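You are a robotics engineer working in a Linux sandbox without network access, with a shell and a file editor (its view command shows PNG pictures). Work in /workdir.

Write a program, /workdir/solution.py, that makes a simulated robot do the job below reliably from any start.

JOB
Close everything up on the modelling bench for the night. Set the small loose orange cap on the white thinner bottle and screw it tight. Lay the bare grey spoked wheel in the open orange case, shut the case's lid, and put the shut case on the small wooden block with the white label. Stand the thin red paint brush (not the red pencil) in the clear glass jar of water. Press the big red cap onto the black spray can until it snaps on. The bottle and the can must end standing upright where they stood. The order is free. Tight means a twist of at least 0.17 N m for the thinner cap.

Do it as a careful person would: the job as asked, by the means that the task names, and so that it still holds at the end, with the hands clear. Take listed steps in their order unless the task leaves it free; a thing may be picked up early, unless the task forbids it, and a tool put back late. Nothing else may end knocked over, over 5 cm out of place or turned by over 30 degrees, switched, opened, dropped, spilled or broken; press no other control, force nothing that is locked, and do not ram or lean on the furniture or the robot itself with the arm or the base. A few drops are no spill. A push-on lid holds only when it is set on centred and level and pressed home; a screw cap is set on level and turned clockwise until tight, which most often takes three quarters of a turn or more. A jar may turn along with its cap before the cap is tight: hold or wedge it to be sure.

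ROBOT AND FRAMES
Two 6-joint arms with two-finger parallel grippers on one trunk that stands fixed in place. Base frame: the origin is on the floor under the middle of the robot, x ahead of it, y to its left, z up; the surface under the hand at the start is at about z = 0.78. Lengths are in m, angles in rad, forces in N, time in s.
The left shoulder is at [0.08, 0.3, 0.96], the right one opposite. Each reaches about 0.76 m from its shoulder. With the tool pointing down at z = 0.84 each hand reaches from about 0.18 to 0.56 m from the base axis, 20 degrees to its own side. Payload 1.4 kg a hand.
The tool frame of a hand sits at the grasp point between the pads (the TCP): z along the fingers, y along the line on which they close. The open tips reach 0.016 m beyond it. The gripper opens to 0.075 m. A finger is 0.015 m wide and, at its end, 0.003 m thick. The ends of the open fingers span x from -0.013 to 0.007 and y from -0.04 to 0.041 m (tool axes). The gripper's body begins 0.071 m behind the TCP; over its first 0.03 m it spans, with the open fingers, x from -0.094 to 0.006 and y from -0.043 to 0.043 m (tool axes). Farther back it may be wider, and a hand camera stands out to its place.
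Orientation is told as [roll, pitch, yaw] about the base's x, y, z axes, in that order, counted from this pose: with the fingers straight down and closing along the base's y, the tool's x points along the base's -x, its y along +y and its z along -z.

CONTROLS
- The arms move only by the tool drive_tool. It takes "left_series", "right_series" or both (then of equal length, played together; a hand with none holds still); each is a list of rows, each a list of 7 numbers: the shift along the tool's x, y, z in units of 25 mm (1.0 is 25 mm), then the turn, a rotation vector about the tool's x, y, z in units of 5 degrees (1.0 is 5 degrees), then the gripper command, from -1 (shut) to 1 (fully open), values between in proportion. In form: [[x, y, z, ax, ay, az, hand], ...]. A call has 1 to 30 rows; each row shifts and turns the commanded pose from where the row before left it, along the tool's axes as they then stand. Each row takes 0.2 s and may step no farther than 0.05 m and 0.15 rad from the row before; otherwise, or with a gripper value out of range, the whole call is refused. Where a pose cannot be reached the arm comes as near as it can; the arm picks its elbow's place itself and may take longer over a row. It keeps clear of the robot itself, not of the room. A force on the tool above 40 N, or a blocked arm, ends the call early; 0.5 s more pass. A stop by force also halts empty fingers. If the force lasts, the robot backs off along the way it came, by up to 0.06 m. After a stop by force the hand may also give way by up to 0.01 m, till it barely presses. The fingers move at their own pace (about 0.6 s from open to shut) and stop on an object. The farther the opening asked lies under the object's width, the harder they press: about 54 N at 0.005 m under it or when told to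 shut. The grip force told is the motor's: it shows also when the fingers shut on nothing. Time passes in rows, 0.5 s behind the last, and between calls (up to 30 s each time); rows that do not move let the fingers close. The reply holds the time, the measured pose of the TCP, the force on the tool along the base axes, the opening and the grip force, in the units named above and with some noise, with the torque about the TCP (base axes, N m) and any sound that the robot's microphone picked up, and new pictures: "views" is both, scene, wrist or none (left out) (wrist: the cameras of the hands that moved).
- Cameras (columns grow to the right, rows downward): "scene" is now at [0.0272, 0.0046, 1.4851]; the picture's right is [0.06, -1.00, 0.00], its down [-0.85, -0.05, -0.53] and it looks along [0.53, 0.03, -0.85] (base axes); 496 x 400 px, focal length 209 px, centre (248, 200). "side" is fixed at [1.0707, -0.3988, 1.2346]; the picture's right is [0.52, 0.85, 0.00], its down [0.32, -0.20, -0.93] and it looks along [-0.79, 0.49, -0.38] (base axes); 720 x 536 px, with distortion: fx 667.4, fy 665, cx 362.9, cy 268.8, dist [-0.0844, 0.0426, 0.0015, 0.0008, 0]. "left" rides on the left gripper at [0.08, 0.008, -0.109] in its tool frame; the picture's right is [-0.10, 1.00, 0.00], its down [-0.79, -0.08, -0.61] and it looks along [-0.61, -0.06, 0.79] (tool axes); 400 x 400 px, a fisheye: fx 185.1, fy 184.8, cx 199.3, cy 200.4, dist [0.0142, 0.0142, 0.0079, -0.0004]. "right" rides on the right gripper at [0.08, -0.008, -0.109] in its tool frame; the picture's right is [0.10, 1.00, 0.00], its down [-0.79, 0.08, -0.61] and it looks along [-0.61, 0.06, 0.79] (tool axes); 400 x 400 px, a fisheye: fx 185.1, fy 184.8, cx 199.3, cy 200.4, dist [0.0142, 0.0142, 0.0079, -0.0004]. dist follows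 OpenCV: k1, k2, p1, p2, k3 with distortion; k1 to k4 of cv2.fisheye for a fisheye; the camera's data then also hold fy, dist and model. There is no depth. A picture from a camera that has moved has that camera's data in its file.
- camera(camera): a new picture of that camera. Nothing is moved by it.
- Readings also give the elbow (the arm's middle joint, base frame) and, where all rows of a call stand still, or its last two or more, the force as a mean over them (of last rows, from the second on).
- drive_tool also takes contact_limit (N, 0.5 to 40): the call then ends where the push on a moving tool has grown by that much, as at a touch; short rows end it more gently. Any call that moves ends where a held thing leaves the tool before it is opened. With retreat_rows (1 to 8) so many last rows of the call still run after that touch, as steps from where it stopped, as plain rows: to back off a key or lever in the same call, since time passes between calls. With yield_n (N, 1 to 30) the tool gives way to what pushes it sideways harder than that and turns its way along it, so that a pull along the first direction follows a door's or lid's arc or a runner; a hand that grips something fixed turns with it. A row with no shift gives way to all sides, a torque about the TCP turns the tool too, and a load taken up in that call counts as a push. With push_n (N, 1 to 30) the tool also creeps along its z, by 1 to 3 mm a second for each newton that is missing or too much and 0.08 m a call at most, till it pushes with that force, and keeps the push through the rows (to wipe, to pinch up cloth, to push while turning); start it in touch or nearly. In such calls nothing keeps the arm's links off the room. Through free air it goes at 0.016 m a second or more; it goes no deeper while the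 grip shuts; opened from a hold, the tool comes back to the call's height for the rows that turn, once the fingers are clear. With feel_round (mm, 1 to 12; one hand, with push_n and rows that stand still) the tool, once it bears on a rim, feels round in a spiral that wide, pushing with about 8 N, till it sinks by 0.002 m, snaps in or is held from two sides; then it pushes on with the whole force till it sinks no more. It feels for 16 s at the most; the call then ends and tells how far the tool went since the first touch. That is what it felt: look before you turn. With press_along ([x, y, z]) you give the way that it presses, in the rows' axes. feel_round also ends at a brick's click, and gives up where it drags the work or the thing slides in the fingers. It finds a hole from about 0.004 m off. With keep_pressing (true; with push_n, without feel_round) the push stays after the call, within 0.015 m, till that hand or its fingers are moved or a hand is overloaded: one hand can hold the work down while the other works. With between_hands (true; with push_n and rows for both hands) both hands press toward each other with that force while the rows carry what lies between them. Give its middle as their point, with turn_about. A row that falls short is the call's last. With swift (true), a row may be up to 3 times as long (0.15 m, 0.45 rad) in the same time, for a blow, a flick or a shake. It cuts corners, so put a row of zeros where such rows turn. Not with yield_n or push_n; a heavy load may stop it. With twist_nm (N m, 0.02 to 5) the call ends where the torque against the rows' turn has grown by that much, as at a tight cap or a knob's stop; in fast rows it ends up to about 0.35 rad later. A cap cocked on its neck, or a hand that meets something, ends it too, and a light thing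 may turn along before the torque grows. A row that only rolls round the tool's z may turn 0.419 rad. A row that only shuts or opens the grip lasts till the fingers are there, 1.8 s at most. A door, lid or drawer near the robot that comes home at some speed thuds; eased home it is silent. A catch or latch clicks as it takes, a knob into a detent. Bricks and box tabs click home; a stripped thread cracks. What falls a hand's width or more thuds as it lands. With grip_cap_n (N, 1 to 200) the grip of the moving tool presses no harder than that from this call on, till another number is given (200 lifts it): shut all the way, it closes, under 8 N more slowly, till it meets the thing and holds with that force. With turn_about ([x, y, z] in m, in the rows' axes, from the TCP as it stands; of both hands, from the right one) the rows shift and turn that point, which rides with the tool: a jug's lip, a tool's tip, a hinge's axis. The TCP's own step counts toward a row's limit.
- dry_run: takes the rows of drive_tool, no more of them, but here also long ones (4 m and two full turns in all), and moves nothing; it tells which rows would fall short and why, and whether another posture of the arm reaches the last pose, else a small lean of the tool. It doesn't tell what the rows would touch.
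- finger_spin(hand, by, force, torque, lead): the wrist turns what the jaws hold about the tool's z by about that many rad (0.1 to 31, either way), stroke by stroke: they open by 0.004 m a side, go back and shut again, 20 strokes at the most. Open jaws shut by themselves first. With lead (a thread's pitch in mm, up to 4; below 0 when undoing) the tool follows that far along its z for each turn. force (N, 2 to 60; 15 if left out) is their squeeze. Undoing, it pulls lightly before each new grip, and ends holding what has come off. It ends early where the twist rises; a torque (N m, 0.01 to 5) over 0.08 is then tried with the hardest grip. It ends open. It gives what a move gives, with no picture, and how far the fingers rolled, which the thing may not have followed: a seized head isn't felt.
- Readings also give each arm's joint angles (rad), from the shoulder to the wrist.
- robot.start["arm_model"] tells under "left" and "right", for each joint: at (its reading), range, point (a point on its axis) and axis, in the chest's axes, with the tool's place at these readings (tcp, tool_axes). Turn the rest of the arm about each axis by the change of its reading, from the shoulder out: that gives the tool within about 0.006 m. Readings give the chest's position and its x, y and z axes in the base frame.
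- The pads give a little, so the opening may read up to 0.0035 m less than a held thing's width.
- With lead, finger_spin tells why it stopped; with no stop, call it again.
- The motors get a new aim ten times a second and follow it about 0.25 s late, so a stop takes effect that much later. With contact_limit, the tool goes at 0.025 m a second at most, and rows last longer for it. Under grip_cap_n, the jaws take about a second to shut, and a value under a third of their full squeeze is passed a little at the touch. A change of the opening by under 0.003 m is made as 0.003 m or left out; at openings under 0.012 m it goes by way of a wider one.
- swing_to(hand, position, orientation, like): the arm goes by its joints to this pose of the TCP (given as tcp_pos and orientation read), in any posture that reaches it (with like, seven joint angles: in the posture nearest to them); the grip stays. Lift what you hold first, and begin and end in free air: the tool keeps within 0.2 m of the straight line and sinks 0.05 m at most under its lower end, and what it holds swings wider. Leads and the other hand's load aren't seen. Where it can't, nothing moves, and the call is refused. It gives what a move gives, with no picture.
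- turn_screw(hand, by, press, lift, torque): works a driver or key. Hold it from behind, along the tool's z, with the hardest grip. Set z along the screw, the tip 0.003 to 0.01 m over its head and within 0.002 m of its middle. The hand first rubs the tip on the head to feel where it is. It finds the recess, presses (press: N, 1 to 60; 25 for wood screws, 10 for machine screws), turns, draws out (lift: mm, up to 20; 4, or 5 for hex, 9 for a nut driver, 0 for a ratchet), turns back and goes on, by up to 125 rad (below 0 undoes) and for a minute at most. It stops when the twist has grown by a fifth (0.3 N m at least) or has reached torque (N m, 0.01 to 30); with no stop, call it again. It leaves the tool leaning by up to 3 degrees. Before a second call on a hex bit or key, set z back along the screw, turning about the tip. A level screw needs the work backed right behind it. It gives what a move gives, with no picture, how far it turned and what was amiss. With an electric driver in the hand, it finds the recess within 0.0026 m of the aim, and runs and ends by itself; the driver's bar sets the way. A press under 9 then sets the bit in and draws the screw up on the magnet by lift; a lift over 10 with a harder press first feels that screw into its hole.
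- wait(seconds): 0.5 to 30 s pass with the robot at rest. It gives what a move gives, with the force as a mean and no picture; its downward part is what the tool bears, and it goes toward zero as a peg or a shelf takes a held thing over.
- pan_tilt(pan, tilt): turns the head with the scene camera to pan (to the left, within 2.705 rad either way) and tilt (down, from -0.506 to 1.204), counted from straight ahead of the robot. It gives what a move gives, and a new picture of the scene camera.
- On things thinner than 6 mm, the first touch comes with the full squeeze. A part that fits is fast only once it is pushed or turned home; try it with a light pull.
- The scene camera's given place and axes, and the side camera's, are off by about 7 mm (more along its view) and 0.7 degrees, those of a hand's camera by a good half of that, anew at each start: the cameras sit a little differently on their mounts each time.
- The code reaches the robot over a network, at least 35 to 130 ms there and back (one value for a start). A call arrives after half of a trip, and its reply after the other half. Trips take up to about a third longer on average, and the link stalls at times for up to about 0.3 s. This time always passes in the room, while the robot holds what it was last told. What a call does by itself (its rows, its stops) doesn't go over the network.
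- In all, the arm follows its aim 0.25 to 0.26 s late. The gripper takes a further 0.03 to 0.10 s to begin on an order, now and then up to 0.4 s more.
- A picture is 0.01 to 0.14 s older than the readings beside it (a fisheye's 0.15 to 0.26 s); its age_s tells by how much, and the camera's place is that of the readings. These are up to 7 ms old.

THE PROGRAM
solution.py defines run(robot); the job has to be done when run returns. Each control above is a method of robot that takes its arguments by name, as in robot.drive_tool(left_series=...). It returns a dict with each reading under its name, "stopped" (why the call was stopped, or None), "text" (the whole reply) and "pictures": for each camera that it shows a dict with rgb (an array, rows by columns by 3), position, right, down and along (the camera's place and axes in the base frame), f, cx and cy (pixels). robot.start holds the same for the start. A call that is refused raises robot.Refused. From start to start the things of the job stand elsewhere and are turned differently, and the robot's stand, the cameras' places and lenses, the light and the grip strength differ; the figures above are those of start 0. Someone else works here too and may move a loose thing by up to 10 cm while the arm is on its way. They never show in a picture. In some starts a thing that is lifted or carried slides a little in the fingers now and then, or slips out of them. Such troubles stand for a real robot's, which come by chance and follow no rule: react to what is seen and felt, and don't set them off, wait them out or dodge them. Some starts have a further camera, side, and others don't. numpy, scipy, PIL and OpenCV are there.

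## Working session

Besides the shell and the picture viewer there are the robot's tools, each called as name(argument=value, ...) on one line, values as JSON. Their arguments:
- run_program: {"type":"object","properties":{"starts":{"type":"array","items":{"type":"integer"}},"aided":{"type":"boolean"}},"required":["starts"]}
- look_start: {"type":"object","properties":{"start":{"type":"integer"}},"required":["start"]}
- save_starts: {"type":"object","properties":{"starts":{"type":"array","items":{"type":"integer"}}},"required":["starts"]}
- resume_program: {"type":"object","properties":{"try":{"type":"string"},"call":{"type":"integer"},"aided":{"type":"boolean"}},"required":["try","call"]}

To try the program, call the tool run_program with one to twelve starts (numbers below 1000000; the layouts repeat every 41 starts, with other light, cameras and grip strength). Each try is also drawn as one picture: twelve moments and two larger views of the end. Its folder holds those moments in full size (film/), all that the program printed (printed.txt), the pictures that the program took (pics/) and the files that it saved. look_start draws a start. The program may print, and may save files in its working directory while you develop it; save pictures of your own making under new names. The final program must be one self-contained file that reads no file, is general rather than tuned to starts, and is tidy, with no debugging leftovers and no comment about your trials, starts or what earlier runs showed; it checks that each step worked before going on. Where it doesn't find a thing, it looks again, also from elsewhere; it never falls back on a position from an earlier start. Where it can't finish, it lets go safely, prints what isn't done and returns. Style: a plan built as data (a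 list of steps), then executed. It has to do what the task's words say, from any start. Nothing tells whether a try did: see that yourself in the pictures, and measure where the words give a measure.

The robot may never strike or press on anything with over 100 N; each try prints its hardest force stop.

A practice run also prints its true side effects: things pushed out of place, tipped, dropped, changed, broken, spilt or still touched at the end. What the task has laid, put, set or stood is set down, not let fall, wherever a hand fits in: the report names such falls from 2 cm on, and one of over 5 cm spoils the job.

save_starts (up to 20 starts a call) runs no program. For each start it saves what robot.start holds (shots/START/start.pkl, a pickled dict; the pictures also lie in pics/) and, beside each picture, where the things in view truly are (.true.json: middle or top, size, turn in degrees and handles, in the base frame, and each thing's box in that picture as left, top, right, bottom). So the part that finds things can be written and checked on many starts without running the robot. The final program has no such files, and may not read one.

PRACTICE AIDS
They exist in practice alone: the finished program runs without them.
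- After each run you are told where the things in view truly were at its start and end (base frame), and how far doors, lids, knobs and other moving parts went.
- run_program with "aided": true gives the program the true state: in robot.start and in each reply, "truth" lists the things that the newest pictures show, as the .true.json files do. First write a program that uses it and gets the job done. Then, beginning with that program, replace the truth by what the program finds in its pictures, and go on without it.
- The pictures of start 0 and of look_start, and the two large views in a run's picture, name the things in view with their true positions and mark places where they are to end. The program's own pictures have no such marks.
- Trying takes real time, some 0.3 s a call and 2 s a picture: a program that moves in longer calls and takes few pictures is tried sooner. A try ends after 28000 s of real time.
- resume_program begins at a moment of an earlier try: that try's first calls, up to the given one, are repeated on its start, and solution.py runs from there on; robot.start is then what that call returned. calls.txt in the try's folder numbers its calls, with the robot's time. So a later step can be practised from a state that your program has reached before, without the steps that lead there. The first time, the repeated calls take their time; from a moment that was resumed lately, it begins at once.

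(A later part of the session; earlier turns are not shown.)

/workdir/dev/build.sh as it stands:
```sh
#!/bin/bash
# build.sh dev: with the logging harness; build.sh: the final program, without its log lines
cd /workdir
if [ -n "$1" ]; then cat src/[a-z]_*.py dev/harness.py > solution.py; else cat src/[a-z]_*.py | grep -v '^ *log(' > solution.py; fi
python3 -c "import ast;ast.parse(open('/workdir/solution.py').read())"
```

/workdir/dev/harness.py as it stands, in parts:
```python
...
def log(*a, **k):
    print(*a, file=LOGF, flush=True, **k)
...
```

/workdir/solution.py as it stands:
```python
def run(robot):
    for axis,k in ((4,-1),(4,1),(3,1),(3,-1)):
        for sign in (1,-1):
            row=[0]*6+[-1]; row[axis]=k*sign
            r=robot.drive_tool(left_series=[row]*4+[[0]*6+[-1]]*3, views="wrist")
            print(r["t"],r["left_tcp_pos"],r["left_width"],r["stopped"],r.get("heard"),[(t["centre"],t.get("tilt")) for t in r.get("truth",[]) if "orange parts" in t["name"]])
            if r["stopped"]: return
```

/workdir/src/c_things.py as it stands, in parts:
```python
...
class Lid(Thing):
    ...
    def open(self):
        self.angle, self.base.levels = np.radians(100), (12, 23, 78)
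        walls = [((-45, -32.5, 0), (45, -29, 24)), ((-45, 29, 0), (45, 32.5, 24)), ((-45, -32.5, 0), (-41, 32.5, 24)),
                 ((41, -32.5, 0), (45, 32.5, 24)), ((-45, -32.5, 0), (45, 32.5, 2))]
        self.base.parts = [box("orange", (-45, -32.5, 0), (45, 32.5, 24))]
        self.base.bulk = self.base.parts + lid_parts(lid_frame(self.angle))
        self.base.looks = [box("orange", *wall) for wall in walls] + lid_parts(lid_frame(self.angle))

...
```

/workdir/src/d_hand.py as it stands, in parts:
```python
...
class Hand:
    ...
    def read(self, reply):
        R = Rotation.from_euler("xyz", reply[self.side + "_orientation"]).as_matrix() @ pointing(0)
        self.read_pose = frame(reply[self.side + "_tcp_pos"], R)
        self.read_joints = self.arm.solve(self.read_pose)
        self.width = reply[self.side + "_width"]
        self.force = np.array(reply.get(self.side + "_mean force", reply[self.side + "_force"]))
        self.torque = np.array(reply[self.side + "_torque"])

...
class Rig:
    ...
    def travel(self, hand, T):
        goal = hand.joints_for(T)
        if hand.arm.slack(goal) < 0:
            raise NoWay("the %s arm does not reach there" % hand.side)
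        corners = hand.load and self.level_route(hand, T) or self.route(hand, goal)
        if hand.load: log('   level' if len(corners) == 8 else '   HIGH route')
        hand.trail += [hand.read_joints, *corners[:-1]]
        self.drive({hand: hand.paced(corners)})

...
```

```bash
cd /workdir; sed -i "s/^        if hand.load: log(/        log('   route', len(corners), hand.load and hand.load.name) if hand.load else None #(/" src/d_hand.py && python3 - <<'E'
import re
s=open('/workdir/src/d_hand.py').read()
s=re.sub(r"        log\('   route'.*\n","        log('   route', len(corners), 'level' * (len(corners) == 8)) if hand.load else None\n",s)
open('/workdir/src/d_hand.py','w').write(s)
E
sed -n '/def travel/,/def park/p' src/d_hand.py; dev/build.sh dev
```

```text
    def travel(self, hand, T):
        goal = hand.joints_for(T)
        if hand.arm.slack(goal) < 0:
            raise NoWay("the %s arm does not reach there" % hand.side)
        corners = hand.load and self.level_route(hand, T) or self.route(hand, goal)
        log('   route', len(corners), 'level' * (len(corners) == 8)) if hand.load else None
        hand.trail += [hand.read_joints, *corners[:-1]]
        self.drive({hand: hand.paced(corners)})

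    def level_route(self, hand, T):
        """Postures of a free way that lifts and tilts the tool no more than it must, if there is one."""
        middle = between(hand.pose, T, 2)[0]
        for detour in DETOURS:
            corner = moved(middle, detour)
            way = hand.joints_for(np.array([hand.pose, *between(hand.pose, corner, 12), *between(corner, T, 12)]))
            if hand.arm.slack(way[1:]).min() > 0.01 and np.abs(np.diff(way, axis=0)).max() < 0.3 and self.free(hand, way, BENCH, 0.02):
                return list(way[3::3])
        return None

    def park(self, hand):
```

run_program(starts=[54,58,60,61,62,65,66,67,68,69,71,72], aided=true)

```text
start 54: the program ran to its end; ended at 476 s after 255 calls; force stops 0; side effects: none; picture: runs/029_start54/film.png
truly, at the start (base frame, m): thinner bottle middle [0.488, -0.141, 0.838], turned 71.0 degrees; grey spoked wheel middle [0.324, -0.153, 0.787], turned 112.0 degrees; parts case top [0.335, 0.004, 0.782], turned 5.0 degrees; parts case lid middle [0.332, 0.045, 0.839], turned to 100.0 degrees (shut 0.0, open 115.0); orange parts case middle [0.335, 0.004, 0.792], turned 5.0 degrees; wooden display base middle [0.525, 0.01, 0.789], turned 0.0 degrees; red paint brush middle [0.318, 0.203, 0.783], turned -63.0 degrees; rinsing jar middle [0.669, 0.151, 0.822], turned 23.0 degrees; spray can middle [0.459, 0.136, 0.869], turned -164.0 degrees; lid middle [0.5, 0.26, 0.806], turned -90.0 degrees; thinner cap middle [0.46, -0.22, 0.787], turned -90.0 degrees; timer dial middle [0.575, -0.335, 0.828], turned to 0.0 degrees (shut 0.0, open 355.0); kitchen timer middle [0.575, -0.335, 0.797], turned -90.0 degrees; black computer mouse middle [0.63, -0.219, 0.801],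 turned -87.0 degrees; steel parts dish middle [0.595, -0.455, 0.801], turned -90.0 degrees; left mouse button middle [0.653, -0.2, 0.81], turned to -0.0 degrees (shut 0.0, open 2.0)
truly, at the end (base frame, m): thinner bottle middle [0.49, -0.142, 0.838], turned 70.0 degrees; grey spoked wheel middle [0.532, 0.012, 0.805], turned 81.0 degrees; parts case top [0.53, 0.01, 0.798], turned 0.0 degrees; parts case lid middle [0.53, 0.009, 0.822], turned to -0.0 degrees (shut 0.0, open 115.0); orange parts case middle [0.53, 0.01, 0.808], turned 0.0 degrees; wooden display base middle [0.525, 0.01, 0.789], turned 0.0 degrees; red paint brush middle [0.655, 0.166, 0.856], turned -44.0 degrees; rinsing jar middle [0.669, 0.151, 0.822], turned 23.0 degrees; spray can middle [0.458, 0.137, 0.869], turned -164.0 degrees; instruction sheet middle [0.36, -0.62, 0.78], its own corners [[0.267, -0.775, 0.78], [0.474, -0.76, 0.78], [0.453, -0.465, 0.78], [0.246, -0.48, 0.781]], 100% lying open; tweezer leg middle [0.537, -0.659, 0.784], turned to -0.0 degrees (shut 0.0, open 6.0); steel tweezers middle [0.543, -0.667, 0.784], turned -90.0 degrees; wooden stirrer middle [0.557, 0.605, 0.781], turned -88.0 degrees; yellow paint brush middle [0.592, 0.591, 0.782], turned -96.0 degrees; pencil middle [0.6, -0.575, 0.784], turned -2.0 degrees; steel parts dish middle [0.595, -0.455, 0.801], turned -90.0 degrees
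truly, parts that move: parts case lid turns from 0 (shut) to 115 (open) degrees: 100 at the start, -0 to 102.5 on the way, -0 at the end; timer dial turns from 0 (shut) to 355 (open) degrees: 0 at the start, 0 to 0 on the way, 0 at the end; left mouse button turns from 0 (shut) to 2 (open) degrees: -0 at the start, -0 to -0 on the way, -0 at the end; right mouse button turns from 0 (shut) to 2 (open) degrees: -0 at the start, -0 to -0 on the way, -0 at the end; tweezer leg turns from 0 (shut) to 6 (open) degrees: -0 at the start, -0 to -0 on the way, -0 at the end; nipper handle turns from 0 (shut) to 18 (open) degrees: -0 at the start, -0 to -0 on the way, -0 at the end; lamp head turns from -25 (shut) to 45 (open) degrees: 0 at the start, 0 to 0 on the way, 0 at the end

start 58: the program ran to its end; ended at 448 s after 241 calls; force stops 0; side effects: none; picture: runs/029_start58/film.png
truly, at the start (base frame, m): thinner bottle middle [0.426, -0.16, 0.838], turned 127.0 degrees; grey spoked wheel middle [0.274, -0.306, 0.787], turned -72.0 degrees; parts case top [0.307, -0.066, 0.782], turned 50.0 degrees; parts case lid middle [0.276, -0.039, 0.839], turned to 100.0 degrees (shut 0.0, open 115.0); orange parts case middle [0.307, -0.066, 0.792], turned 50.0 degrees; wooden display base middle [0.468, 0.013, 0.79], turned 89.0 degrees; red paint brush middle [0.325, 0.161, 0.783], turned -90.0 degrees; rinsing jar middle [0.56, 0.15, 0.822], turned -90.0 degrees; spray can middle [0.425, 0.12, 0.869], turned -90.0 degrees; thinner cap middle [0.41, -0.27, 0.787], turned -90.0 degrees; lid middle [0.45, 0.21, 0.806], turned -90.0 degrees; timer dial middle [0.525, -0.385, 0.828], turned to 0.0 degrees (shut 0.0, open 355.0); kitchen timer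 middle [0.525, -0.385, 0.797], turned -90.0 degrees; black computer mouse middle [0.58, -0.269, 0.801], turned -87.0 degrees; right mouse button middle [0.606, -0.285, 0.81], turned to -0.0 degrees (shut 0.0, open 2.0); left mouse button middle [0.603, -0.25, 0.81], turned to -0.0 degrees (shut 0.0, open 2.0)
truly, at the end (base frame, m): thinner bottle middle [0.428, -0.159, 0.838], turned 126.0 degrees; grey spoked wheel middle [0.47, 0.016, 0.808], turned -33.0 degrees; parts case top [0.47, 0.015, 0.8], turned 179.0 degrees; parts case lid middle [0.469, 0.016, 0.824], turned to 0.1 degrees (shut 0.0, open 115.0); orange parts case middle [0.47, 0.015, 0.81], turned 179.0 degrees; wooden display base middle [0.468, 0.013, 0.79], turned 89.0 degrees; red paint brush middle [0.575, 0.136, 0.856], turned 137.0 degrees; rinsing jar middle [0.56, 0.15, 0.822], turned -90.0 degrees; spray can middle [0.425, 0.12, 0.869], turned -90.0 degrees; instruction sheet middle [0.31, -0.67, 0.78], its own corners [[0.217, -0.825, 0.78], [0.424, -0.81, 0.78], [0.403, -0.515, 0.78], [0.196, -0.53, 0.781]], 100% lying open; wooden stirrer middle [0.507, 0.555, 0.781], turned -88.0 degrees; tweezer leg middle [0.487, -0.709, 0.784], turned to -0.0 degrees (shut 0.0, open 6.0); steel parts dish middle [0.545, -0.505, 0.801], turned -90.0 degrees; yellow paint brush middle [0.542, 0.541, 0.782], turned -96.0 degrees; pencil middle [0.55, -0.625, 0.784], turned -2.0 degrees; timer dial middle [0.525, -0.385, 0.828], turned to 0.0 degrees (shut 0.0, open 355.0)
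truly, parts that move: parts case lid turns from 0 (shut) to 115 (open) degrees: 100 at the start, -0 to 100 on the way, 0.1 at the end; timer dial turns from 0 (shut) to 355 (open) degrees: 0 at the start, 0 to 0 on the way, 0 at the end; right mouse button turns from 0 (shut) to 2 (open) degrees: -0 at the start, -0 to -0 on the way, -0 at the end; left mouse button turns from 0 (shut) to 2 (open) degrees: -0 at the start, -0 to -0 on the way, -0 at the end; scroll wheel turns from 0 (shut) to 360 (open) degrees: 0 at the start, 0 to 0 on the way, 0 at the end; tweezer leg turns from 0 (shut) to 6 (open) degrees: -0 at the start, -0 to -0 on the way, -0 at the end; lamp head turns from -25 (shut) to 45 (open) degrees: 0 at the start, 0 to 0 on the way, 0 at the end

start 60: the program ran to its end; ended at 771 s after 418 calls; force stops 0; side effects: none; picture: runs/029_start60/film.png
truly, at the start (base frame, m): thinner bottle middle [0.454, -0.167, 0.838], turned 80.0 degrees; grey spoked wheel middle [0.262, -0.251, 0.787], turned 128.0 degrees; parts case top [0.352, -0.055, 0.782], turned -83.0 degrees; parts case lid middle [0.393, -0.05, 0.839], turned to 100.0 degrees (shut 0.0, open 115.0); orange parts case middle [0.352, -0.055, 0.792], turned -83.0 degrees; wooden display base middle [0.484, 0.041, 0.789], turned 96.0 degrees; red paint brush middle [0.382, 0.411, 0.783], turned 59.0 degrees; rinsing jar middle [0.61, 0.2, 0.822], turned -90.0 degrees; spray can middle [0.489, 0.155, 0.869], turned 83.0 degrees; lid middle [0.5, 0.26, 0.806], turned -90.0 degrees; thinner cap middle [0.46, -0.22, 0.787], turned -90.0 degrees; timer dial middle [0.575, -0.335, 0.828], turned to 0.0 degrees (shut 0.0, open 355.0); kitchen timer middle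 [0.575, -0.335, 0.797], turned -90.0 degrees; black computer mouse middle [0.63, -0.219, 0.801], turned -87.0 degrees; steel parts dish middle [0.595, -0.455, 0.801], turned -90.0 degrees; right mouse button middle [0.656, -0.235, 0.81], turned to -0.0 degrees (shut 0.0, open 2.0)
truly, at the end (base frame, m): thinner bottle middle [0.454, -0.173, 0.838], turned 77.0 degrees; grey spoked wheel middle [0.489, 0.042, 0.806], turned 140.0 degrees; parts case top [0.485, 0.043, 0.799], turned 5.0 degrees; parts case lid middle [0.485, 0.042, 0.822], turned to -0.0 degrees (shut 0.0, open 115.0); orange parts case middle [0.485, 0.043, 0.809], turned 5.0 degrees; wooden display base middle [0.484, 0.041, 0.789], turned 96.0 degrees; red paint brush middle [0.628, 0.19, 0.856], turned 157.0 degrees; rinsing jar middle [0.61, 0.2, 0.822], turned -90.0 degrees; spray can middle [0.489, 0.156, 0.869], turned 84.0 degrees; instruction sheet middle [0.36, -0.62, 0.78], its own corners [[0.267, -0.775, 0.78], [0.474, -0.76, 0.78], [0.453, -0.465, 0.78], [0.246, -0.48, 0.781]], 100% lying open; tweezer leg middle [0.537, -0.659, 0.784], turned to -0.0 degrees (shut 0.0, open 6.0); wooden stirrer middle [0.557, 0.605, 0.781], turned -88.0 degrees; steel tweezers middle [0.543, -0.667, 0.784], turned -90.0 degrees; yellow paint brush middle [0.592, 0.591, 0.782], turned -96.0 degrees; pencil middle [0.6, -0.575, 0.784], turned -2.0 degrees; steel parts dish middle [0.595, -0.455, 0.801], turned -90.0 degrees
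truly, parts that move: parts case lid turns from 0 (shut) to 115 (open) degrees: 100 at the start, -0 to 100.2 on the way, -0 at the end; timer dial turns from 0 (shut) to 355 (open) degrees: 0 at the start, 0 to 0 on the way, 0 at the end; right mouse button turns from 0 (shut) to 2 (open) degrees: -0 at the start, -0 to -0 on the way, -0 at the end; left mouse button turns from 0 (shut) to 2 (open) degrees: -0 at the start, -0 to -0 on the way, -0 at the end; tweezer leg turns from 0 (shut) to 6 (open) degrees: -0 at the start, -0 to -0 on the way, -0 at the end; scroll wheel turns from 0 (shut) to 360 (open) degrees: 0 at the start, 0 to 0 on the way, 0 at the end; lamp head turns from -25 (shut) to 45 (open) degrees: 0 at the start, 0 to 0 on the way, 0 at the end
Trouble in the step to lay the wheel in the case: row 2 (row 2: the arm would meet the robot's body; short by 0.008 m and 0.017 rad)
Trouble in the step to put the case on the block: stopped in row 3 (left hand): the held thing left the tool; the commanded pose is now the measured one

start 61: the program ran to its end; ended at 566 s after 291 calls; force stops 0; side effects: none; picture: runs/029_start61/film.png
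truly, at the start (base frame, m): thinner bottle middle [0.461, -0.181, 0.838], turned 128.0 degrees; grey spoked wheel middle [0.356, -0.239, 0.787], turned 179.0 degrees; parts case top [0.371, -0.106, 0.782], turned 80.0 degrees; parts case lid middle [0.33, -0.099, 0.839], turned to 100.0 degrees (shut 0.0, open 115.0); orange parts case middle [0.371, -0.106, 0.792], turned 80.0 degrees; wooden display base middle [0.508, -0.026, 0.789], turned 88.0 degrees; red paint brush middle [0.301, 0.332, 0.783], turned 138.0 degrees; rinsing jar middle [0.61, 0.15, 0.822], turned -90.0 degrees; spray can middle [0.457, 0.087, 0.869], turned -162.0 degrees; thinner cap middle [0.46, -0.27, 0.787], turned -90.0 degrees; lid middle [0.5, 0.21, 0.806], turned -90.0 degrees; timer dial middle [0.575, -0.385, 0.828], turned to 0.0 degrees (shut 0.0, open 355.0); kitchen timer middle [0.575, -0.385, 0.797], turned -90.0 degrees; black computer mouse middle [0.63, -0.269, 0.801], turned -87.0 degrees; left mouse button middle [0.653, -0.25, 0.81], turned to -0.0 degrees (shut 0.0, open 2.0); steel parts dish middle [0.595, -0.505, 0.801], turned -90.0 degrees
truly, at the end (base frame, m): thinner bottle middle [0.459, -0.184, 0.838], turned 126.0 degrees; grey spoked wheel middle [0.508, -0.026, 0.806], turned 80.0 degrees; parts case top [0.511, -0.026, 0.799], turned -2.0 degrees; parts case lid middle [0.511, -0.027, 0.822], turned to -0.0 degrees (shut 0.0, open 115.0); orange parts case middle [0.511, -0.026, 0.809], turned -2.0 degrees; wooden display base middle [0.508, -0.026, 0.789], turned 88.0 degrees; red paint brush middle [0.629, 0.141, 0.856], turned 160.0 degrees; rinsing jar middle [0.61, 0.15, 0.822], turned -90.0 degrees; spray can middle [0.457, 0.087, 0.869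], turned -162.0 degrees; instruction sheet middle [0.36, -0.67, 0.78], its own corners [[0.267, -0.825, 0.78], [0.474, -0.81, 0.78], [0.453, -0.515, 0.78], [0.246, -0.53, 0.781]], 100% lying open; wooden stirrer middle [0.557, 0.555, 0.781], turned -88.0 degrees; tweezer leg middle [0.537, -0.709, 0.784], turned to -0.0 degrees (shut 0.0, open 6.0); steel tweezers middle [0.543, -0.717, 0.784], turned -90.0 degrees; yellow paint brush middle [0.592, 0.541, 0.782], turned -96.0 degrees; steel parts dish middle [0.595, -0.505, 0.801], turned -90.0 degrees; pencil middle [0.6, -0.625, 0.784], turned -2.0 degrees
truly, parts that move: parts case lid turns from 0 (shut) to 115 (open) degrees: 100 at the start, -0 to 100 on the way, -0 at the end; timer dial turns from 0 (shut) to 355 (open) degrees: 0 at the start, 0 to 0 on the way, 0 at the end; left mouse button turns from 0 (shut) to 2 (open) degrees: -0 at the start, -0 to -0 on the way, -0 at the end; right mouse button turns from 0 (shut) to 2 (open) degrees: -0 at the start, -0 to -0 on the way, -0 at the end; tweezer leg turns from 0 (shut) to 6 (open) degrees: -0 at the start, -0 to -0 on the way, -0 at the end; nipper handle turns from 0 (shut) to 18 (open) degrees: -0 at the start, -0 to -0 on the way, -0 at the end; lamp head turns from -25 (shut) to 45 (open) degrees: 0 at the start, 0 to 0 on the way, 0 at the end
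Trouble in the step to press the red cap onto the can: the left hand does not get to the red cap

start 62: the program ran to its end; ended at 582 s after 279 calls; force stops 0; side effects: none; picture: runs/029_start62/film.png
truly, at the start (base frame, m): thinner bottle middle [0.486, -0.163, 0.838], turned -120.0 degrees; grey spoked wheel middle [0.39, -0.211, 0.787], turned 11.0 degrees; parts case top [0.305, 0.08, 0.782], turned 150.0 degrees; parts case lid middle [0.284, 0.044, 0.839], turned to 100.0 degrees (shut 0.0, open 115.0); orange parts case middle [0.305, 0.08, 0.792], turned 150.0 degrees; wooden display base middle [0.504, -0.036, 0.789], turned 163.0 degrees; red paint brush middle [0.288, 0.315, 0.783], turned -157.0 degrees; rinsing jar middle [0.617, 0.114, 0.822], turned 157.0 degrees; spray can middle [0.439, 0.149, 0.869], turned 48.0 degrees; lid middle [0.5, 0.26, 0.806], turned -90.0 degrees; thinner cap middle [0.46, -0.22, 0.787], turned -90.0 degrees; timer dial middle [0.575, -0.335, 0.828], turned to 0.0 degrees (shut 0.0, open 355.0); kitchen timer middle [0.575, -0.335, 0.797], turned -90.0 degrees; black computer mouse middle [0.63, -0.219, 0.801], turned -87.0 degrees; steel parts dish middle [0.595, -0.455, 0.801], turned -90.0 degrees; right mouse button middle [0.656, -0.235, 0.81], turned to -0.0 degrees (shut 0.0, open 2.0)
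truly, at the end (base frame, m): thinner bottle middle [0.49, -0.168, 0.838], turned -124.0 degrees; grey spoked wheel middle [0.506, -0.038, 0.805], turned -117.0 degrees; parts case top [0.507, -0.038, 0.798], turned -18.0 degrees; parts case lid middle [0.506, -0.039, 0.822], turned to -0.0 degrees (shut 0.0, open 115.0); orange parts case middle [0.507, -0.038, 0.808], turned -18.0 degrees; wooden display base middle [0.504, -0.036, 0.789], turned 163.0 degrees; red paint brush middle [0.633, 0.101, 0.856], turned 140.0 degrees; rinsing jar middle [0.617, 0.114, 0.822], turned 157.0 degrees; spray can middle [0.438, 0.15, 0.869], turned 48.0 degrees; instruction sheet middle [0.36, -0.62, 0.78], its own corners [[0.267, -0.775, 0.78], [0.474, -0.76, 0.78], [0.453, -0.465, 0.78], [0.246, -0.48, 0.781]], 100% lying open; tweezer leg middle [0.537, -0.659, 0.784], turned to -0.0 degrees (shut 0.0, open 6.0); wooden stirrer middle [0.557, 0.605, 0.781], turned -88.0 degrees; steel tweezers middle [0.543, -0.667, 0.784], turned -90.0 degrees; yellow paint brush middle [0.592, 0.591, 0.782], turned -96.0 degrees; pencil middle [0.6, -0.575, 0.784], turned -2.0 degrees; steel parts dish middle [0.595, -0.455, 0.801], turned -90.0 degrees
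truly, parts that move: parts case lid turns from 0 (shut) to 115 (open) degrees: 100 at the start, -0 to 100 on the way, -0 at the end; timer dial turns from 0 (shut) to 355 (open) degrees: 0 at the start, 0 to 0 on the way, 0 at the end; right mouse button turns from 0 (shut) to 2 (open) degrees: -0 at the start, -0 to -0 on the way, -0 at the end; left mouse button turns from 0 (shut) to 2 (open) degrees: -0 at the start, -0 to -0 on the way, -0 at the end; tweezer leg turns from 0 (shut) to 6 (open) degrees: -0 at the start, -0 to -0 on the way, -0 at the end; scroll wheel turns from 0 (shut) to 360 (open) degrees: 0 at the start, 0 to 0 on the way, 0 at the end; lamp head turns from -25 (shut) to 45 (open) degrees: 0 at the start, 0 to 0 on the way, 0 at the end
Trouble in the step to stand the brush in the jar: the brush does not stand in the jar

start 65: the program ran to its end; ended at 435 s after 234 calls; force stops 0; side effects: none; picture: runs/029_start65/film.png
truly, at the start (base frame, m): thinner bottle middle [0.346, -0.139, 0.838], turned -177.0 degrees; grey spoked wheel middle [0.376, -0.218, 0.787], turned -136.0 degrees; parts case top [0.348, -0.05, 0.782], turned 148.0 degrees; parts case lid middle [0.326, -0.085, 0.839], turned to 100.0 degrees (shut 0.0, open 115.0); orange parts case middle [0.348, -0.05, 0.792], turned 148.0 degrees; wooden display base middle [0.513, -0.005, 0.79], turned 133.0 degrees; red paint brush middle [0.282, 0.428, 0.783], turned 142.0 degrees; rinsing jar middle [0.607, 0.169, 0.822], turned -179.0 degrees; spray can middle [0.443, 0.146, 0.869], turned 177.0 degrees; lid middle [0.5, 0.26, 0.806], turned -90.0 degrees; thinner cap middle [0.46, -0.22, 0.787], turned -90.0 degrees; timer dial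 middle [0.575, -0.335, 0.828], turned to 0.0 degrees (shut 0.0, open 355.0); kitchen timer middle [0.575, -0.335, 0.797], turned -90.0 degrees; black computer mouse middle [0.63, -0.219, 0.801], turned -87.0 degrees; steel parts dish middle [0.595, -0.455, 0.801], turned -90.0 degrees; right mouse button middle [0.656, -0.235, 0.81], turned to -0.0 degrees (shut 0.0, open 2.0)
truly, at the end (base frame, m): thinner bottle middle [0.345, -0.137, 0.838], turned -178.0 degrees; grey spoked wheel middle [0.518, -0.003, 0.808], turned 6.0 degrees; parts case top [0.518, -0.002, 0.801], turned -157.0 degrees; parts case lid middle [0.517, -0.001, 0.824], turned to -0.0 degrees (shut 0.0, open 115.0); orange parts case middle [0.518, -0.002, 0.811], turned -157.0 degrees; wooden display base middle [0.513, -0.005, 0.79], turned 133.0 degrees; red paint brush middle [0.622, 0.155, 0.856], turned 147.0 degrees; rinsing jar middle [0.607, 0.169, 0.822], turned -179.0 degrees; spray can middle [0.442, 0.147, 0.869], turned 178.0 degrees; instruction sheet middle [0.36, -0.62, 0.78], its own corners [[0.267, -0.775, 0.78], [0.474, -0.76, 0.78], [0.453, -0.465, 0.78], [0.246, -0.48, 0.781]], 100% lying open; wooden stirrer middle [0.557, 0.605, 0.781], turned -88.0 degrees; tweezer leg middle [0.537, -0.659, 0.784], turned to -0.0 degrees (shut 0.0, open 6.0); steel tweezers middle [0.543, -0.667, 0.784], turned -90.0 degrees; yellow paint brush middle [0.592, 0.591, 0.782], turned -96.0 degrees; pencil middle [0.6, -0.575, 0.784], turned -2.0 degrees; steel parts dish middle [0.595, -0.455, 0.801], turned -90.0 degrees
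truly, parts that move: parts case lid turns from 0 (shut) to 115 (open) degrees: 100 at the start, -0 to 100 on the way, -0 at the end; timer dial turns from 0 (shut) to 355 (open) degrees: 0 at the start, 0 to 0 on the way, 0 at the end; right mouse button turns from 0 (shut) to 2 (open) degrees: -0 at the start, -0 to -0 on the way, -0 at the end; left mouse button turns from 0 (shut) to 2 (open) degrees: -0 at the start, -0 to -0 on the way, -0 at the end; tweezer leg turns from 0 (shut) to 6 (open) degrees: -0 at the start, -0 to -0 on the way, -0 at the end; scroll wheel turns from 0 (shut) to 360 (open) degrees: 0 at the start, 0 to 0 on the way, 0 at the end; lamp head turns from -25 (shut) to 45 (open) degrees: 0 at the start, 0 to 0 on the way, 0 at the end

start 66: the program ran to its end; ended at 466 s after 257 calls; force stops 0; side effects: none; picture: runs/029_start66/film.png
truly, at the start (base frame, m): thinner bottle middle [0.341, -0.209, 0.838], turned 33.0 degrees; grey spoked wheel middle [0.343, -0.321, 0.787], turned -46.0 degrees; parts case top [0.364, -0.094, 0.782], turned 20.0 degrees; parts case lid middle [0.35, -0.055, 0.839], turned to 100.0 degrees (shut 0.0, open 115.0); orange parts case middle [0.364, -0.094, 0.792], turned 20.0 degrees; wooden display base middle [0.531, -0.056, 0.791], turned 24.0 degrees; red paint brush middle [0.301, 0.249, 0.783], turned 100.0 degrees; rinsing jar middle [0.624, 0.098, 0.822], turned -162.0 degrees; spray can middle [0.447, 0.084, 0.869], turned 90.0 degrees; thinner cap middle [0.46, -0.27, 0.787], turned -90.0 degrees; lid middle [0.5, 0.21, 0.806], turned -90.0 degrees; timer dial middle [0.575, -0.385, 0.828], turned to 0.0 degrees (shut 0.0, open 355.0); kitchen timer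 middle [0.575, -0.385, 0.797], turned -90.0 degrees; black computer mouse middle [0.63, -0.269, 0.801], turned -87.0 degrees; right mouse button middle [0.656, -0.285, 0.81], turned to -0.0 degrees (shut 0.0, open 2.0); left mouse button middle [0.653, -0.25, 0.81], turned to -0.0 degrees (shut 0.0, open 2.0)
truly, at the end (base frame, m): thinner bottle middle [0.352, -0.209, 0.838], turned 33.0 degrees; grey spoked wheel middle [0.532, -0.057, 0.807], turned -7.0 degrees; parts case top [0.534, -0.056, 0.8], turned 25.0 degrees; parts case lid middle [0.534, -0.057, 0.824], turned to 0.6 degrees (shut 0.0, open 115.0); orange parts case middle [0.534, -0.056, 0.81], turned 25.0 degrees; wooden display base middle [0.531, -0.056, 0.791], turned 24.0 degrees; red paint brush middle [0.641, 0.087, 0.856], turned 147.0 degrees; rinsing jar middle [0.624, 0.098, 0.822], turned -162.0 degrees; spray can middle [0.447, 0.084, 0.869], turned 90.0 degrees; instruction sheet middle [0.36, -0.67, 0.78], its own corners [[0.267, -0.825, 0.78], [0.474, -0.81, 0.78], [0.453, -0.515, 0.78], [0.246, -0.53, 0.781]], 100% lying open; wooden stirrer middle [0.557, 0.555, 0.781], turned -88.0 degrees; tweezer leg middle [0.537, -0.709, 0.784], turned to -0.0 degrees (shut 0.0, open 6.0); thinner cap middle [0.352, -0.209, 0.892], turned 21.0 degrees; steel tweezers middle [0.543, -0.717, 0.784], turned -90.0 degrees; yellow paint brush middle [0.592, 0.541, 0.782], turned -96.0 degrees; steel parts dish middle [0.595, -0.505, 0.801], turned -90.0 degrees
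truly, parts that move: parts case lid turns from 0 (shut) to 115 (open) degrees: 100 at the start, -0 to 100 on the way, 0.6 at the end; timer dial turns from 0 (shut) to 355 (open) degrees: 0 at the start, 0 to 0 on the way, 0 at the end; right mouse button turns from 0 (shut) to 2 (open) degrees: -0 at the start, -0 to -0 on the way, -0 at the end; left mouse button turns from 0 (shut) to 2 (open) degrees: -0 at the start, -0 to -0 on the way, -0 at the end; tweezer leg turns from 0 (shut) to 6 (open) degrees: -0 at the start, -0 to -0 on the way, -0 at the end; scroll wheel turns from 0 (shut) to 360 (open) degrees: 0 at the start, 0 to 0 on the way, 0 at the end; lamp head turns from -25 (shut) to 45 (open) degrees: 0 at the start, 0 to 0 on the way, 0 at the end

start 67: the program ran to its end; ended at 549 s after 286 calls; force stops 0; side effects: none; picture: runs/029_start67/film.png
truly, at the start (base frame, m): thinner bottle middle [0.389, -0.268, 0.838], turned 174.0 degrees; grey spoked wheel middle [0.288, -0.173, 0.787], turned 158.0 degrees; parts case top [0.344, -0.042, 0.782], turned 174.0 degrees; parts case lid middle [0.34, -0.083, 0.839], turned to 100.0 degrees (shut 0.0, open 115.0); orange parts case middle [0.344, -0.042, 0.792], turned 174.0 degrees; wooden display base middle [0.52, -0.018, 0.789], turned -4.0 degrees; red paint brush middle [0.301, 0.229, 0.783], turned -97.0 degrees; rinsing jar middle [0.61, 0.15, 0.822], turned -90.0 degrees; spray can middle [0.379, 0.211, 0.869], turned 66.0 degrees; lid middle [0.5, 0.21, 0.806], turned -90.0 degrees; thinner cap middle [0.46, -0.27, 0.787], turned -90.0 degrees; narrow sprue middle [0.698, 0.207, 0.787], turned -90.0 degrees; wooden stirrer middle [0.557, 0.555,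 0.781], turned -88.0 degrees; yellow paint brush middle [0.592, 0.541, 0.782], turned -96.0 degrees; timer dial middle [0.575, -0.385, 0.828], turned to 0.0 degrees (shut 0.0, open 355.0); kitchen timer middle [0.575, -0.385, 0.797], turned -90.0 degrees
truly, at the end (base frame, m): thinner bottle middle [0.392, -0.274, 0.838], turned 164.0 degrees; grey spoked wheel middle [0.523, -0.022, 0.806], turned 21.0 degrees; parts case top [0.523, -0.02, 0.799], turned -95.0 degrees; parts case lid middle [0.521, -0.02, 0.822], turned to -0.0 degrees (shut 0.0, open 115.0); orange parts case middle [0.523, -0.02, 0.809], turned -95.0 degrees; wooden display base middle [0.52, -0.018, 0.789], turned -4.0 degrees; red paint brush middle [0.63, 0.143, 0.856], turned 159.0 degrees; rinsing jar middle [0.61, 0.15, 0.822], turned -90.0 degrees; spray can middle [0.379, 0.212, 0.869], turned 66.0 degrees; instruction sheet middle [0.36, -0.67, 0.78], its own corners [[0.267, -0.825, 0.78], [0.474, -0.81, 0.78], [0.453, -0.515, 0.78], [0.246, -0.53, 0.781]], 100% lying open; thinner cap middle [0.392, -0.274, 0.892], turned 90.0 degrees; wooden stirrer middle [0.557, 0.555, 0.781], turned -88.0 degrees; tweezer leg middle [0.537, -0.709, 0.784], turned to -0.0 degrees (shut 0.0, open 6.0); lid middle [0.379, 0.212, 0.953], turned -31.0 degrees; yellow paint brush middle [0.592, 0.541, 0.782], turned -96.0 degrees; pencil middle [0.6, -0.625, 0.784], turned -2.0 degrees
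truly, parts that move: parts case lid turns from 0 (shut) to 115 (open) degrees: 100 at the start, -0 to 100 on the way, -0 at the end; timer dial turns from 0 (shut) to 355 (open) degrees: 0 at the start, 0 to 0 on the way, 0 at the end; lamp head turns from -25 (shut) to 45 (open) degrees: 0 at the start, 0 to 0 on the way, 0 at the end; left mouse button turns from 0 (shut) to 2 (open) degrees: -0 at the start, -0 to -0 on the way, -0 at the end; right mouse button turns from 0 (shut) to 2 (open) degrees: -0 at the start, -0 to -0 on the way, -0 at the end; tweezer leg turns from 0 (shut) to 6 (open) degrees: -0 at the start, -0 to -0 on the way, -0 at the end; nipper handle turns from 0 (shut) to 18 (open) degrees: -0 at the start, -0 to -0 on the way, -0 at the end
Trouble in the step to press the red cap onto the can: the left hand does not get to the red cap

start 68: the program ran to its end; ended at 518 s after 292 calls; force stops 0; side effects: none; picture: runs/029_start68/film.png
truly, at the start (base frame, m): thinner bottle middle [0.528, -0.183, 0.838], turned 131.0 degrees; grey spoked wheel middle [0.355, -0.187, 0.787], turned 142.0 degrees; parts case top [0.322, 0.021, 0.782], turned 10.0 degrees; parts case lid middle [0.315, 0.062, 0.839], turned to 100.0 degrees (shut 0.0, open 115.0); orange parts case middle [0.322, 0.021, 0.792], turned 10.0 degrees; wooden display base middle [0.515, 0.039, 0.789], turned -94.0 degrees; red paint brush middle [0.364, 0.274, 0.783], turned 135.0 degrees; rinsing jar middle [0.66, 0.15, 0.822], turned -90.0 degrees; spray can middle [0.458, 0.154, 0.869], turned -179.0 degrees; thinner cap middle [0.51, -0.27, 0.787], turned -90.0 degrees; lid middle [0.55, 0.21, 0.806], turned -90.0 degrees; timer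 dial middle [0.625, -0.385, 0.828], turned to 0.0 degrees (shut 0.0, open 355.0); kitchen timer middle [0.625, -0.385, 0.797], turned -90.0 degrees; black computer mouse middle [0.68, -0.269, 0.801], turned -87.0 degrees; left mouse button middle [0.703, -0.25, 0.81], turned to -0.0 degrees (shut 0.0, open 2.0); steel parts dish middle [0.645, -0.505, 0.801], turned -90.0 degrees
truly, at the end (base frame, m): thinner bottle middle [0.527, -0.183, 0.838], turned 129.0 degrees; grey spoked wheel middle [0.516, 0.041, 0.806], turned -152.0 degrees; parts case top [0.516, 0.041, 0.799], turned -4.0 degrees; parts case lid middle [0.517, 0.04, 0.822], turned to -0.0 degrees (shut 0.0, open 115.0); orange parts case middle [0.516, 0.041, 0.809], turned -4.0 degrees; wooden display base middle [0.515, 0.039, 0.789], turned -94.0 degrees; red paint brush middle [0.671, 0.133, 0.857], turned 129.0 degrees; rinsing jar middle [0.66, 0.15, 0.822], turned -90.0 degrees; spray can middle [0.459, 0.154, 0.869], turned -179.0 degrees; instruction sheet middle [0.41, -0.67, 0.78], its own corners [[0.317, -0.825, 0.78], [0.524, -0.81, 0.78], [0.503, -0.515, 0.78], [0.296, -0.53, 0.781]], 100% lying open; tweezer leg middle [0.587, -0.709, 0.784], turned to -0.0 degrees (shut 0.0, open 6.0); wooden stirrer middle [0.607, 0.555, 0.781], turned -88.0 degrees
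truly, parts that move: parts case lid turns from 0 (shut) to 115 (open) degrees: 100 at the start, -0 to 100.3 on the way, -0 at the end; timer dial turns from 0 (shut) to 355 (open) degrees: 0 at the start, 0 to 0 on the way, 0 at the end; left mouse button turns from 0 (shut) to 2 (open) degrees: -0 at the start, -0 to -0 on the way, -0 at the end; scroll wheel turns from 0 (shut) to 360 (open) degrees: 0 at the start, 0 to 0 on the way, 0 at the end; right mouse button turns from 0 (shut) to 2 (open) degrees: -0 at the start, -0 to -0 on the way, -0 at the end; tweezer leg turns from 0 (shut) to 6 (open) degrees: -0 at the start, -0 to -0 on the way, -0 at the end; nipper handle turns from 0 (shut) to 18 (open) degrees: -0 at the start, -0 to -0 on the way, -0 at the end; lamp head turns from -25 (shut) to 45 (open) degrees: 0 at the start, 0 to 0 on the way, 0 at the end

start 69: the program ran to its end; ended at 455 s after 243 calls; force stops 0; side effects: none; picture: runs/029_start69/film.png
truly, at the start (base frame, m): thinner bottle middle [0.495, -0.188, 0.838], turned -156.0 degrees; grey spoked wheel middle [0.326, -0.303, 0.787], turned -14.0 degrees; parts case top [0.393, -0.063, 0.782], turned -65.0 degrees; parts case lid middle [0.43, -0.046, 0.839], turned to 100.0 degrees (shut 0.0, open 115.0); orange parts case middle [0.393, -0.063, 0.792], turned -65.0 degrees; wooden display base middle [0.563, -0.074, 0.79], turned 106.0 degrees; red paint brush middle [0.427, 0.295, 0.783], turned 104.0 degrees; rinsing jar middle [0.598, 0.101, 0.819], turned 62.0 degrees; spray can middle [0.419, 0.054, 0.869], turned -161.0 degrees; thinner cap middle [0.51, -0.27, 0.787], turned -90.0 degrees; lid middle [0.55, 0.21, 0.806], turned -90.0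 degrees; timer dial middle [0.625, -0.385, 0.828], turned to 0.0 degrees (shut 0.0, open 355.0); kitchen timer middle [0.625, -0.385, 0.797], turned -90.0 degrees; black computer mouse middle [0.68, -0.269, 0.801], turned -87.0 degrees; right mouse button middle [0.706, -0.285, 0.81], turned to -0.0 degrees (shut 0.0, open 2.0); left mouse button middle [0.703, -0.25, 0.81], turned to -0.0 degrees (shut 0.0, open 2.0)
truly, at the end (base frame, m): thinner bottle middle [0.498, -0.192, 0.838], turned -156.0 degrees; grey spoked wheel middle [0.567, -0.074, 0.808], turned -108.0 degrees; parts case top [0.569, -0.074, 0.801], turned -155.0 degrees; parts case lid middle [0.567, -0.073, 0.824], turned to -0.0 degrees (shut 0.0, open 115.0); orange parts case middle [0.568, -0.074, 0.811], turned -155.0 degrees; wooden display base middle [0.563, -0.074, 0.79], turned 106.0 degrees; red paint brush middle [0.617, 0.093, 0.853], turned 162.0 degrees; rinsing jar middle [0.598, 0.101, 0.819], turned 62.0 degrees; spray can middle [0.419, 0.054, 0.869], turned -161.0 degrees; instruction sheet middle [0.41, -0.67, 0.78], its own corners [[0.317, -0.825, 0.78], [0.524, -0.81, 0.78], [0.503, -0.515, 0.78], [0.296, -0.53, 0.781]], 100% lying open; tweezer leg middle [0.587, -0.709, 0.784], turned to -0.0 degrees (shut 0.0, open 6.0); wooden stirrer middle [0.607, 0.555, 0.781], turned -88.0 degrees; steel tweezers middle [0.593, -0.717, 0.784], turned -90.0 degrees
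truly, parts that move: parts case lid turns from 0 (shut) to 115 (open) degrees: 100 at the start, -0 to 100.2 on the way, -0 at the end; timer dial turns from 0 (shut) to 355 (open) degrees: 0 at the start, 0 to 0 on the way, 0 at the end; right mouse button turns from 0 (shut) to 2 (open) degrees: -0 at the start, -0 to -0 on the way, -0 at the end; left mouse button turns from 0 (shut) to 2 (open) degrees: -0 at the start, -0 to -0 on the way, -0 at the end; tweezer leg turns from 0 (shut) to 6 (open) degrees: -0 at the start, -0 to -0 on the way, -0 at the end; scroll wheel turns from 0 (shut) to 360 (open) degrees: 0 at the start, 0 to 0 on the way, 0 at the end; lamp head turns from -25 (shut) to 45 (open) degrees: 0 at the start, 0 to 0 on the way, 0 at the end

start 71: the program ran to its end; ended at 419 s after 214 calls; force stops 0; side effects: none; picture: runs/029_start71/film.png
truly, at the start (base frame, m): thinner bottle middle [0.433, -0.108, 0.838], turned 1.0 degrees; grey spoked wheel middle [0.285, -0.205, 0.787], turned 52.0 degrees; parts case top [0.294, -0.034, 0.782], turned -110.0 degrees; parts case lid middle [0.333, -0.048, 0.839], turned to 100.0 degrees (shut 0.0, open 115.0); orange parts case middle [0.294, -0.034, 0.792], turned -110.0 degrees; wooden display base middle [0.507, 0.026, 0.789], turned 94.0 degrees; red paint brush middle [0.334, 0.311, 0.783], turned 172.0 degrees; rinsing jar middle [0.645, 0.19, 0.822], turned -93.0 degrees; spray can middle [0.448, 0.175, 0.869], turned -32.0 degrees; lid middle [0.5, 0.31, 0.806], turned -90.0 degrees; thinner cap middle [0.46, -0.17, 0.787], turned -90.0 degrees; timer dial middle [0.575, -0.285, 0.828], turned to 0.0 degrees (shut 0.0, open 355.0); kitchen timer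 middle [0.575, -0.285, 0.797], turned -90.0 degrees; steel parts dish middle [0.595, -0.405, 0.801], turned -90.0 degrees; black computer mouse middle [0.63, -0.169, 0.801], turned -87.0 degrees; instruction sheet middle [0.36, -0.57, 0.78], its own corners [[0.267, -0.725, 0.78], [0.474, -0.71, 0.78], [0.453, -0.415, 0.78], [0.246, -0.43, 0.781]], 100% lying open
truly, at the end (base frame, m): thinner bottle middle [0.432, -0.11, 0.838], turned 1.0 degrees; grey spoked wheel middle [0.513, 0.031, 0.806], turned 69.0 degrees; parts case top [0.513, 0.03, 0.799], turned -176.0 degrees; parts case lid middle [0.512, 0.031, 0.823], turned to 0.1 degrees (shut 0.0, open 115.0); orange parts case middle [0.513, 0.03, 0.809], turned -176.0 degrees; wooden display base middle [0.507, 0.026, 0.789], turned 94.0 degrees; red paint brush middle [0.665, 0.185, 0.856], turned 165.0 degrees; rinsing jar middle [0.645, 0.19, 0.822], turned -93.0 degrees; spray can middle [0.448, 0.176, 0.869], turned -31.0 degrees; instruction sheet middle [0.36, -0.57, 0.78], its own corners [[0.267, -0.725, 0.78], [0.474, -0.71, 0.78], [0.453, -0.415, 0.78], [0.246, -0.43, 0.781]], 100% lying open; tweezer leg middle [0.537, -0.609, 0.784], turned to -0.0 degrees (shut 0.0, open 6.0); steel tweezers middle [0.543, -0.617, 0.784], turned -90.0 degrees; wooden stirrer middle [0.557, 0.655, 0.781], turned -88.0 degrees; pencil middle [0.6, -0.525, 0.784], turned -2.0 degrees; yellow paint brush middle [0.592, 0.641, 0.782], turned -96.0 degrees
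truly, parts that move: parts case lid turns from 0 (shut) to 115 (open) degrees: 100 at the start, -0 to 100 on the way, 0.1 at the end; timer dial turns from 0 (shut) to 355 (open) degrees: 0 at the start, 0 to 0 on the way, 0 at the end; right mouse button turns from 0 (shut) to 2 (open) degrees: -0 at the start, -0 to -0 on the way, -0 at the end; tweezer leg turns from 0 (shut) to 6 (open) degrees: -0 at the start, -0 to -0 on the way, -0 at the end; left mouse button turns from 0 (shut) to 2 (open) degrees: -0 at the start, -0 to -0 on the way, -0 at the end; scroll wheel turns from 0 (shut) to 360 (open) degrees: 0 at the start, 0 to 0 on the way, 0 at the end; lamp head turns from -25 (shut) to 45 (open) degrees: 0 at the start, 0 to 0 on the way, 0 at the end

start 72: the program ran to its end; ended at 847 s after 388 calls; force stops 0; side effects: brush fine on the floor; brush fine was dropped, not set down; picture: runs/029_start72/film.png
truly, at the start (base frame, m): thinner bottle middle [0.438, -0.226, 0.838], turned 133.0 degrees; grey spoked wheel middle [0.364, -0.1, 0.787], turned 106.0 degrees; parts case top [0.563, 0.067, 0.782], turned 76.0 degrees; parts case lid middle [0.523, 0.077, 0.839], turned to 100.0 degrees (shut 0.0, open 115.0); orange parts case middle [0.563, 0.067, 0.792], turned 76.0 degrees; wooden display base middle [0.606, -0.083, 0.789], turned -6.0 degrees; red paint brush middle [0.36, 0.192, 0.783], turned -62.0 degrees; rinsing jar middle [0.726, 0.141, 0.822], turned 168.0 degrees; spray can middle [0.575, 0.17, 0.869], turned -90.0 degrees; thinner cap middle [0.56, -0.22, 0.787], turned -90.0 degrees; lid middle [0.6, 0.26, 0.806], turned -90.0 degrees; timer dial middle [0.675, -0.335, 0.828], turned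 to 0.0 degrees (shut 0.0, open 355.0); kitchen timer middle [0.675, -0.335, 0.797], turned -90.0 degrees; instruction sheet middle [0.46, -0.62, 0.78], its own corners [[0.367, -0.775, 0.78], [0.574, -0.76, 0.78], [0.553, -0.465, 0.78], [0.346, -0.48, 0.781]], 100% lying open; steel parts dish middle [0.695, -0.455, 0.801], turned -90.0 degrees; black computer mouse middle [0.73, -0.219, 0.801], turned -87.0 degrees
truly, at the end (base frame, m): thinner bottle middle [0.438, -0.227, 0.838], turned 133.0 degrees; grey spoked wheel middle [0.612, -0.085, 0.805], turned -111.0 degrees; parts case top [0.611, -0.083, 0.798], turned -6.0 degrees; parts case lid middle [0.611, -0.084, 0.822], turned to -0.0 degrees (shut 0.0, open 115.0); orange parts case middle [0.611, -0.083, 0.808], turned -6.0 degrees; wooden display base middle [0.606, -0.083, 0.789], turned -6.0 degrees; red paint brush middle [0.325, 0.186, 0.002], turned 42.0 degrees; rinsing jar middle [0.726, 0.141, 0.822], turned 168.0 degrees; spray can middle [0.577, 0.169, 0.869], turned -90.0 degrees; instruction sheet middle [0.46, -0.62, 0.78], its own corners [[0.367, -0.775, 0.78], [0.574, -0.76, 0.78], [0.553, -0.465, 0.78], [0.346, -0.48, 0.781]], 100% lying open; thinner cap middle [0.438, -0.227, 0.892], turned 110.0 degrees
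truly, parts that move: parts case lid turns from 0 (shut) to 115 (open) degrees: 100 at the start, -0 to 102.6 on the way, -0 at the end; timer dial turns from 0 (shut) to 355 (open) degrees: 0 at the start, 0 to 0 on the way, 0 at the end; right mouse button turns from 0 (shut) to 2 (open) degrees: -0 at the start, -0 to -0 on the way, -0 at the end; left mouse button turns from 0 (shut) to 2 (open) degrees: -0 at the start, -0 to -0 on the way, -0 at the end; scroll wheel turns from 0 (shut) to 360 (open) degrees: 0 at the start, 0 to 0 on the way, 0 at the end; lamp head turns from -25 (shut) to 45 (open) degrees: 0 at the start, 0 to 0 on the way, 0 at the end
Trouble in the step to lay the wheel in the case: the wheel is not where it was
Trouble in the step to stand the brush in the jar: no way to carry the brush
Trouble in the step to stand the brush in the jar: the brush does not stand in the jar
Trouble in the step to stand the brush in the jar: the brush does not stand in the jar
crash
```

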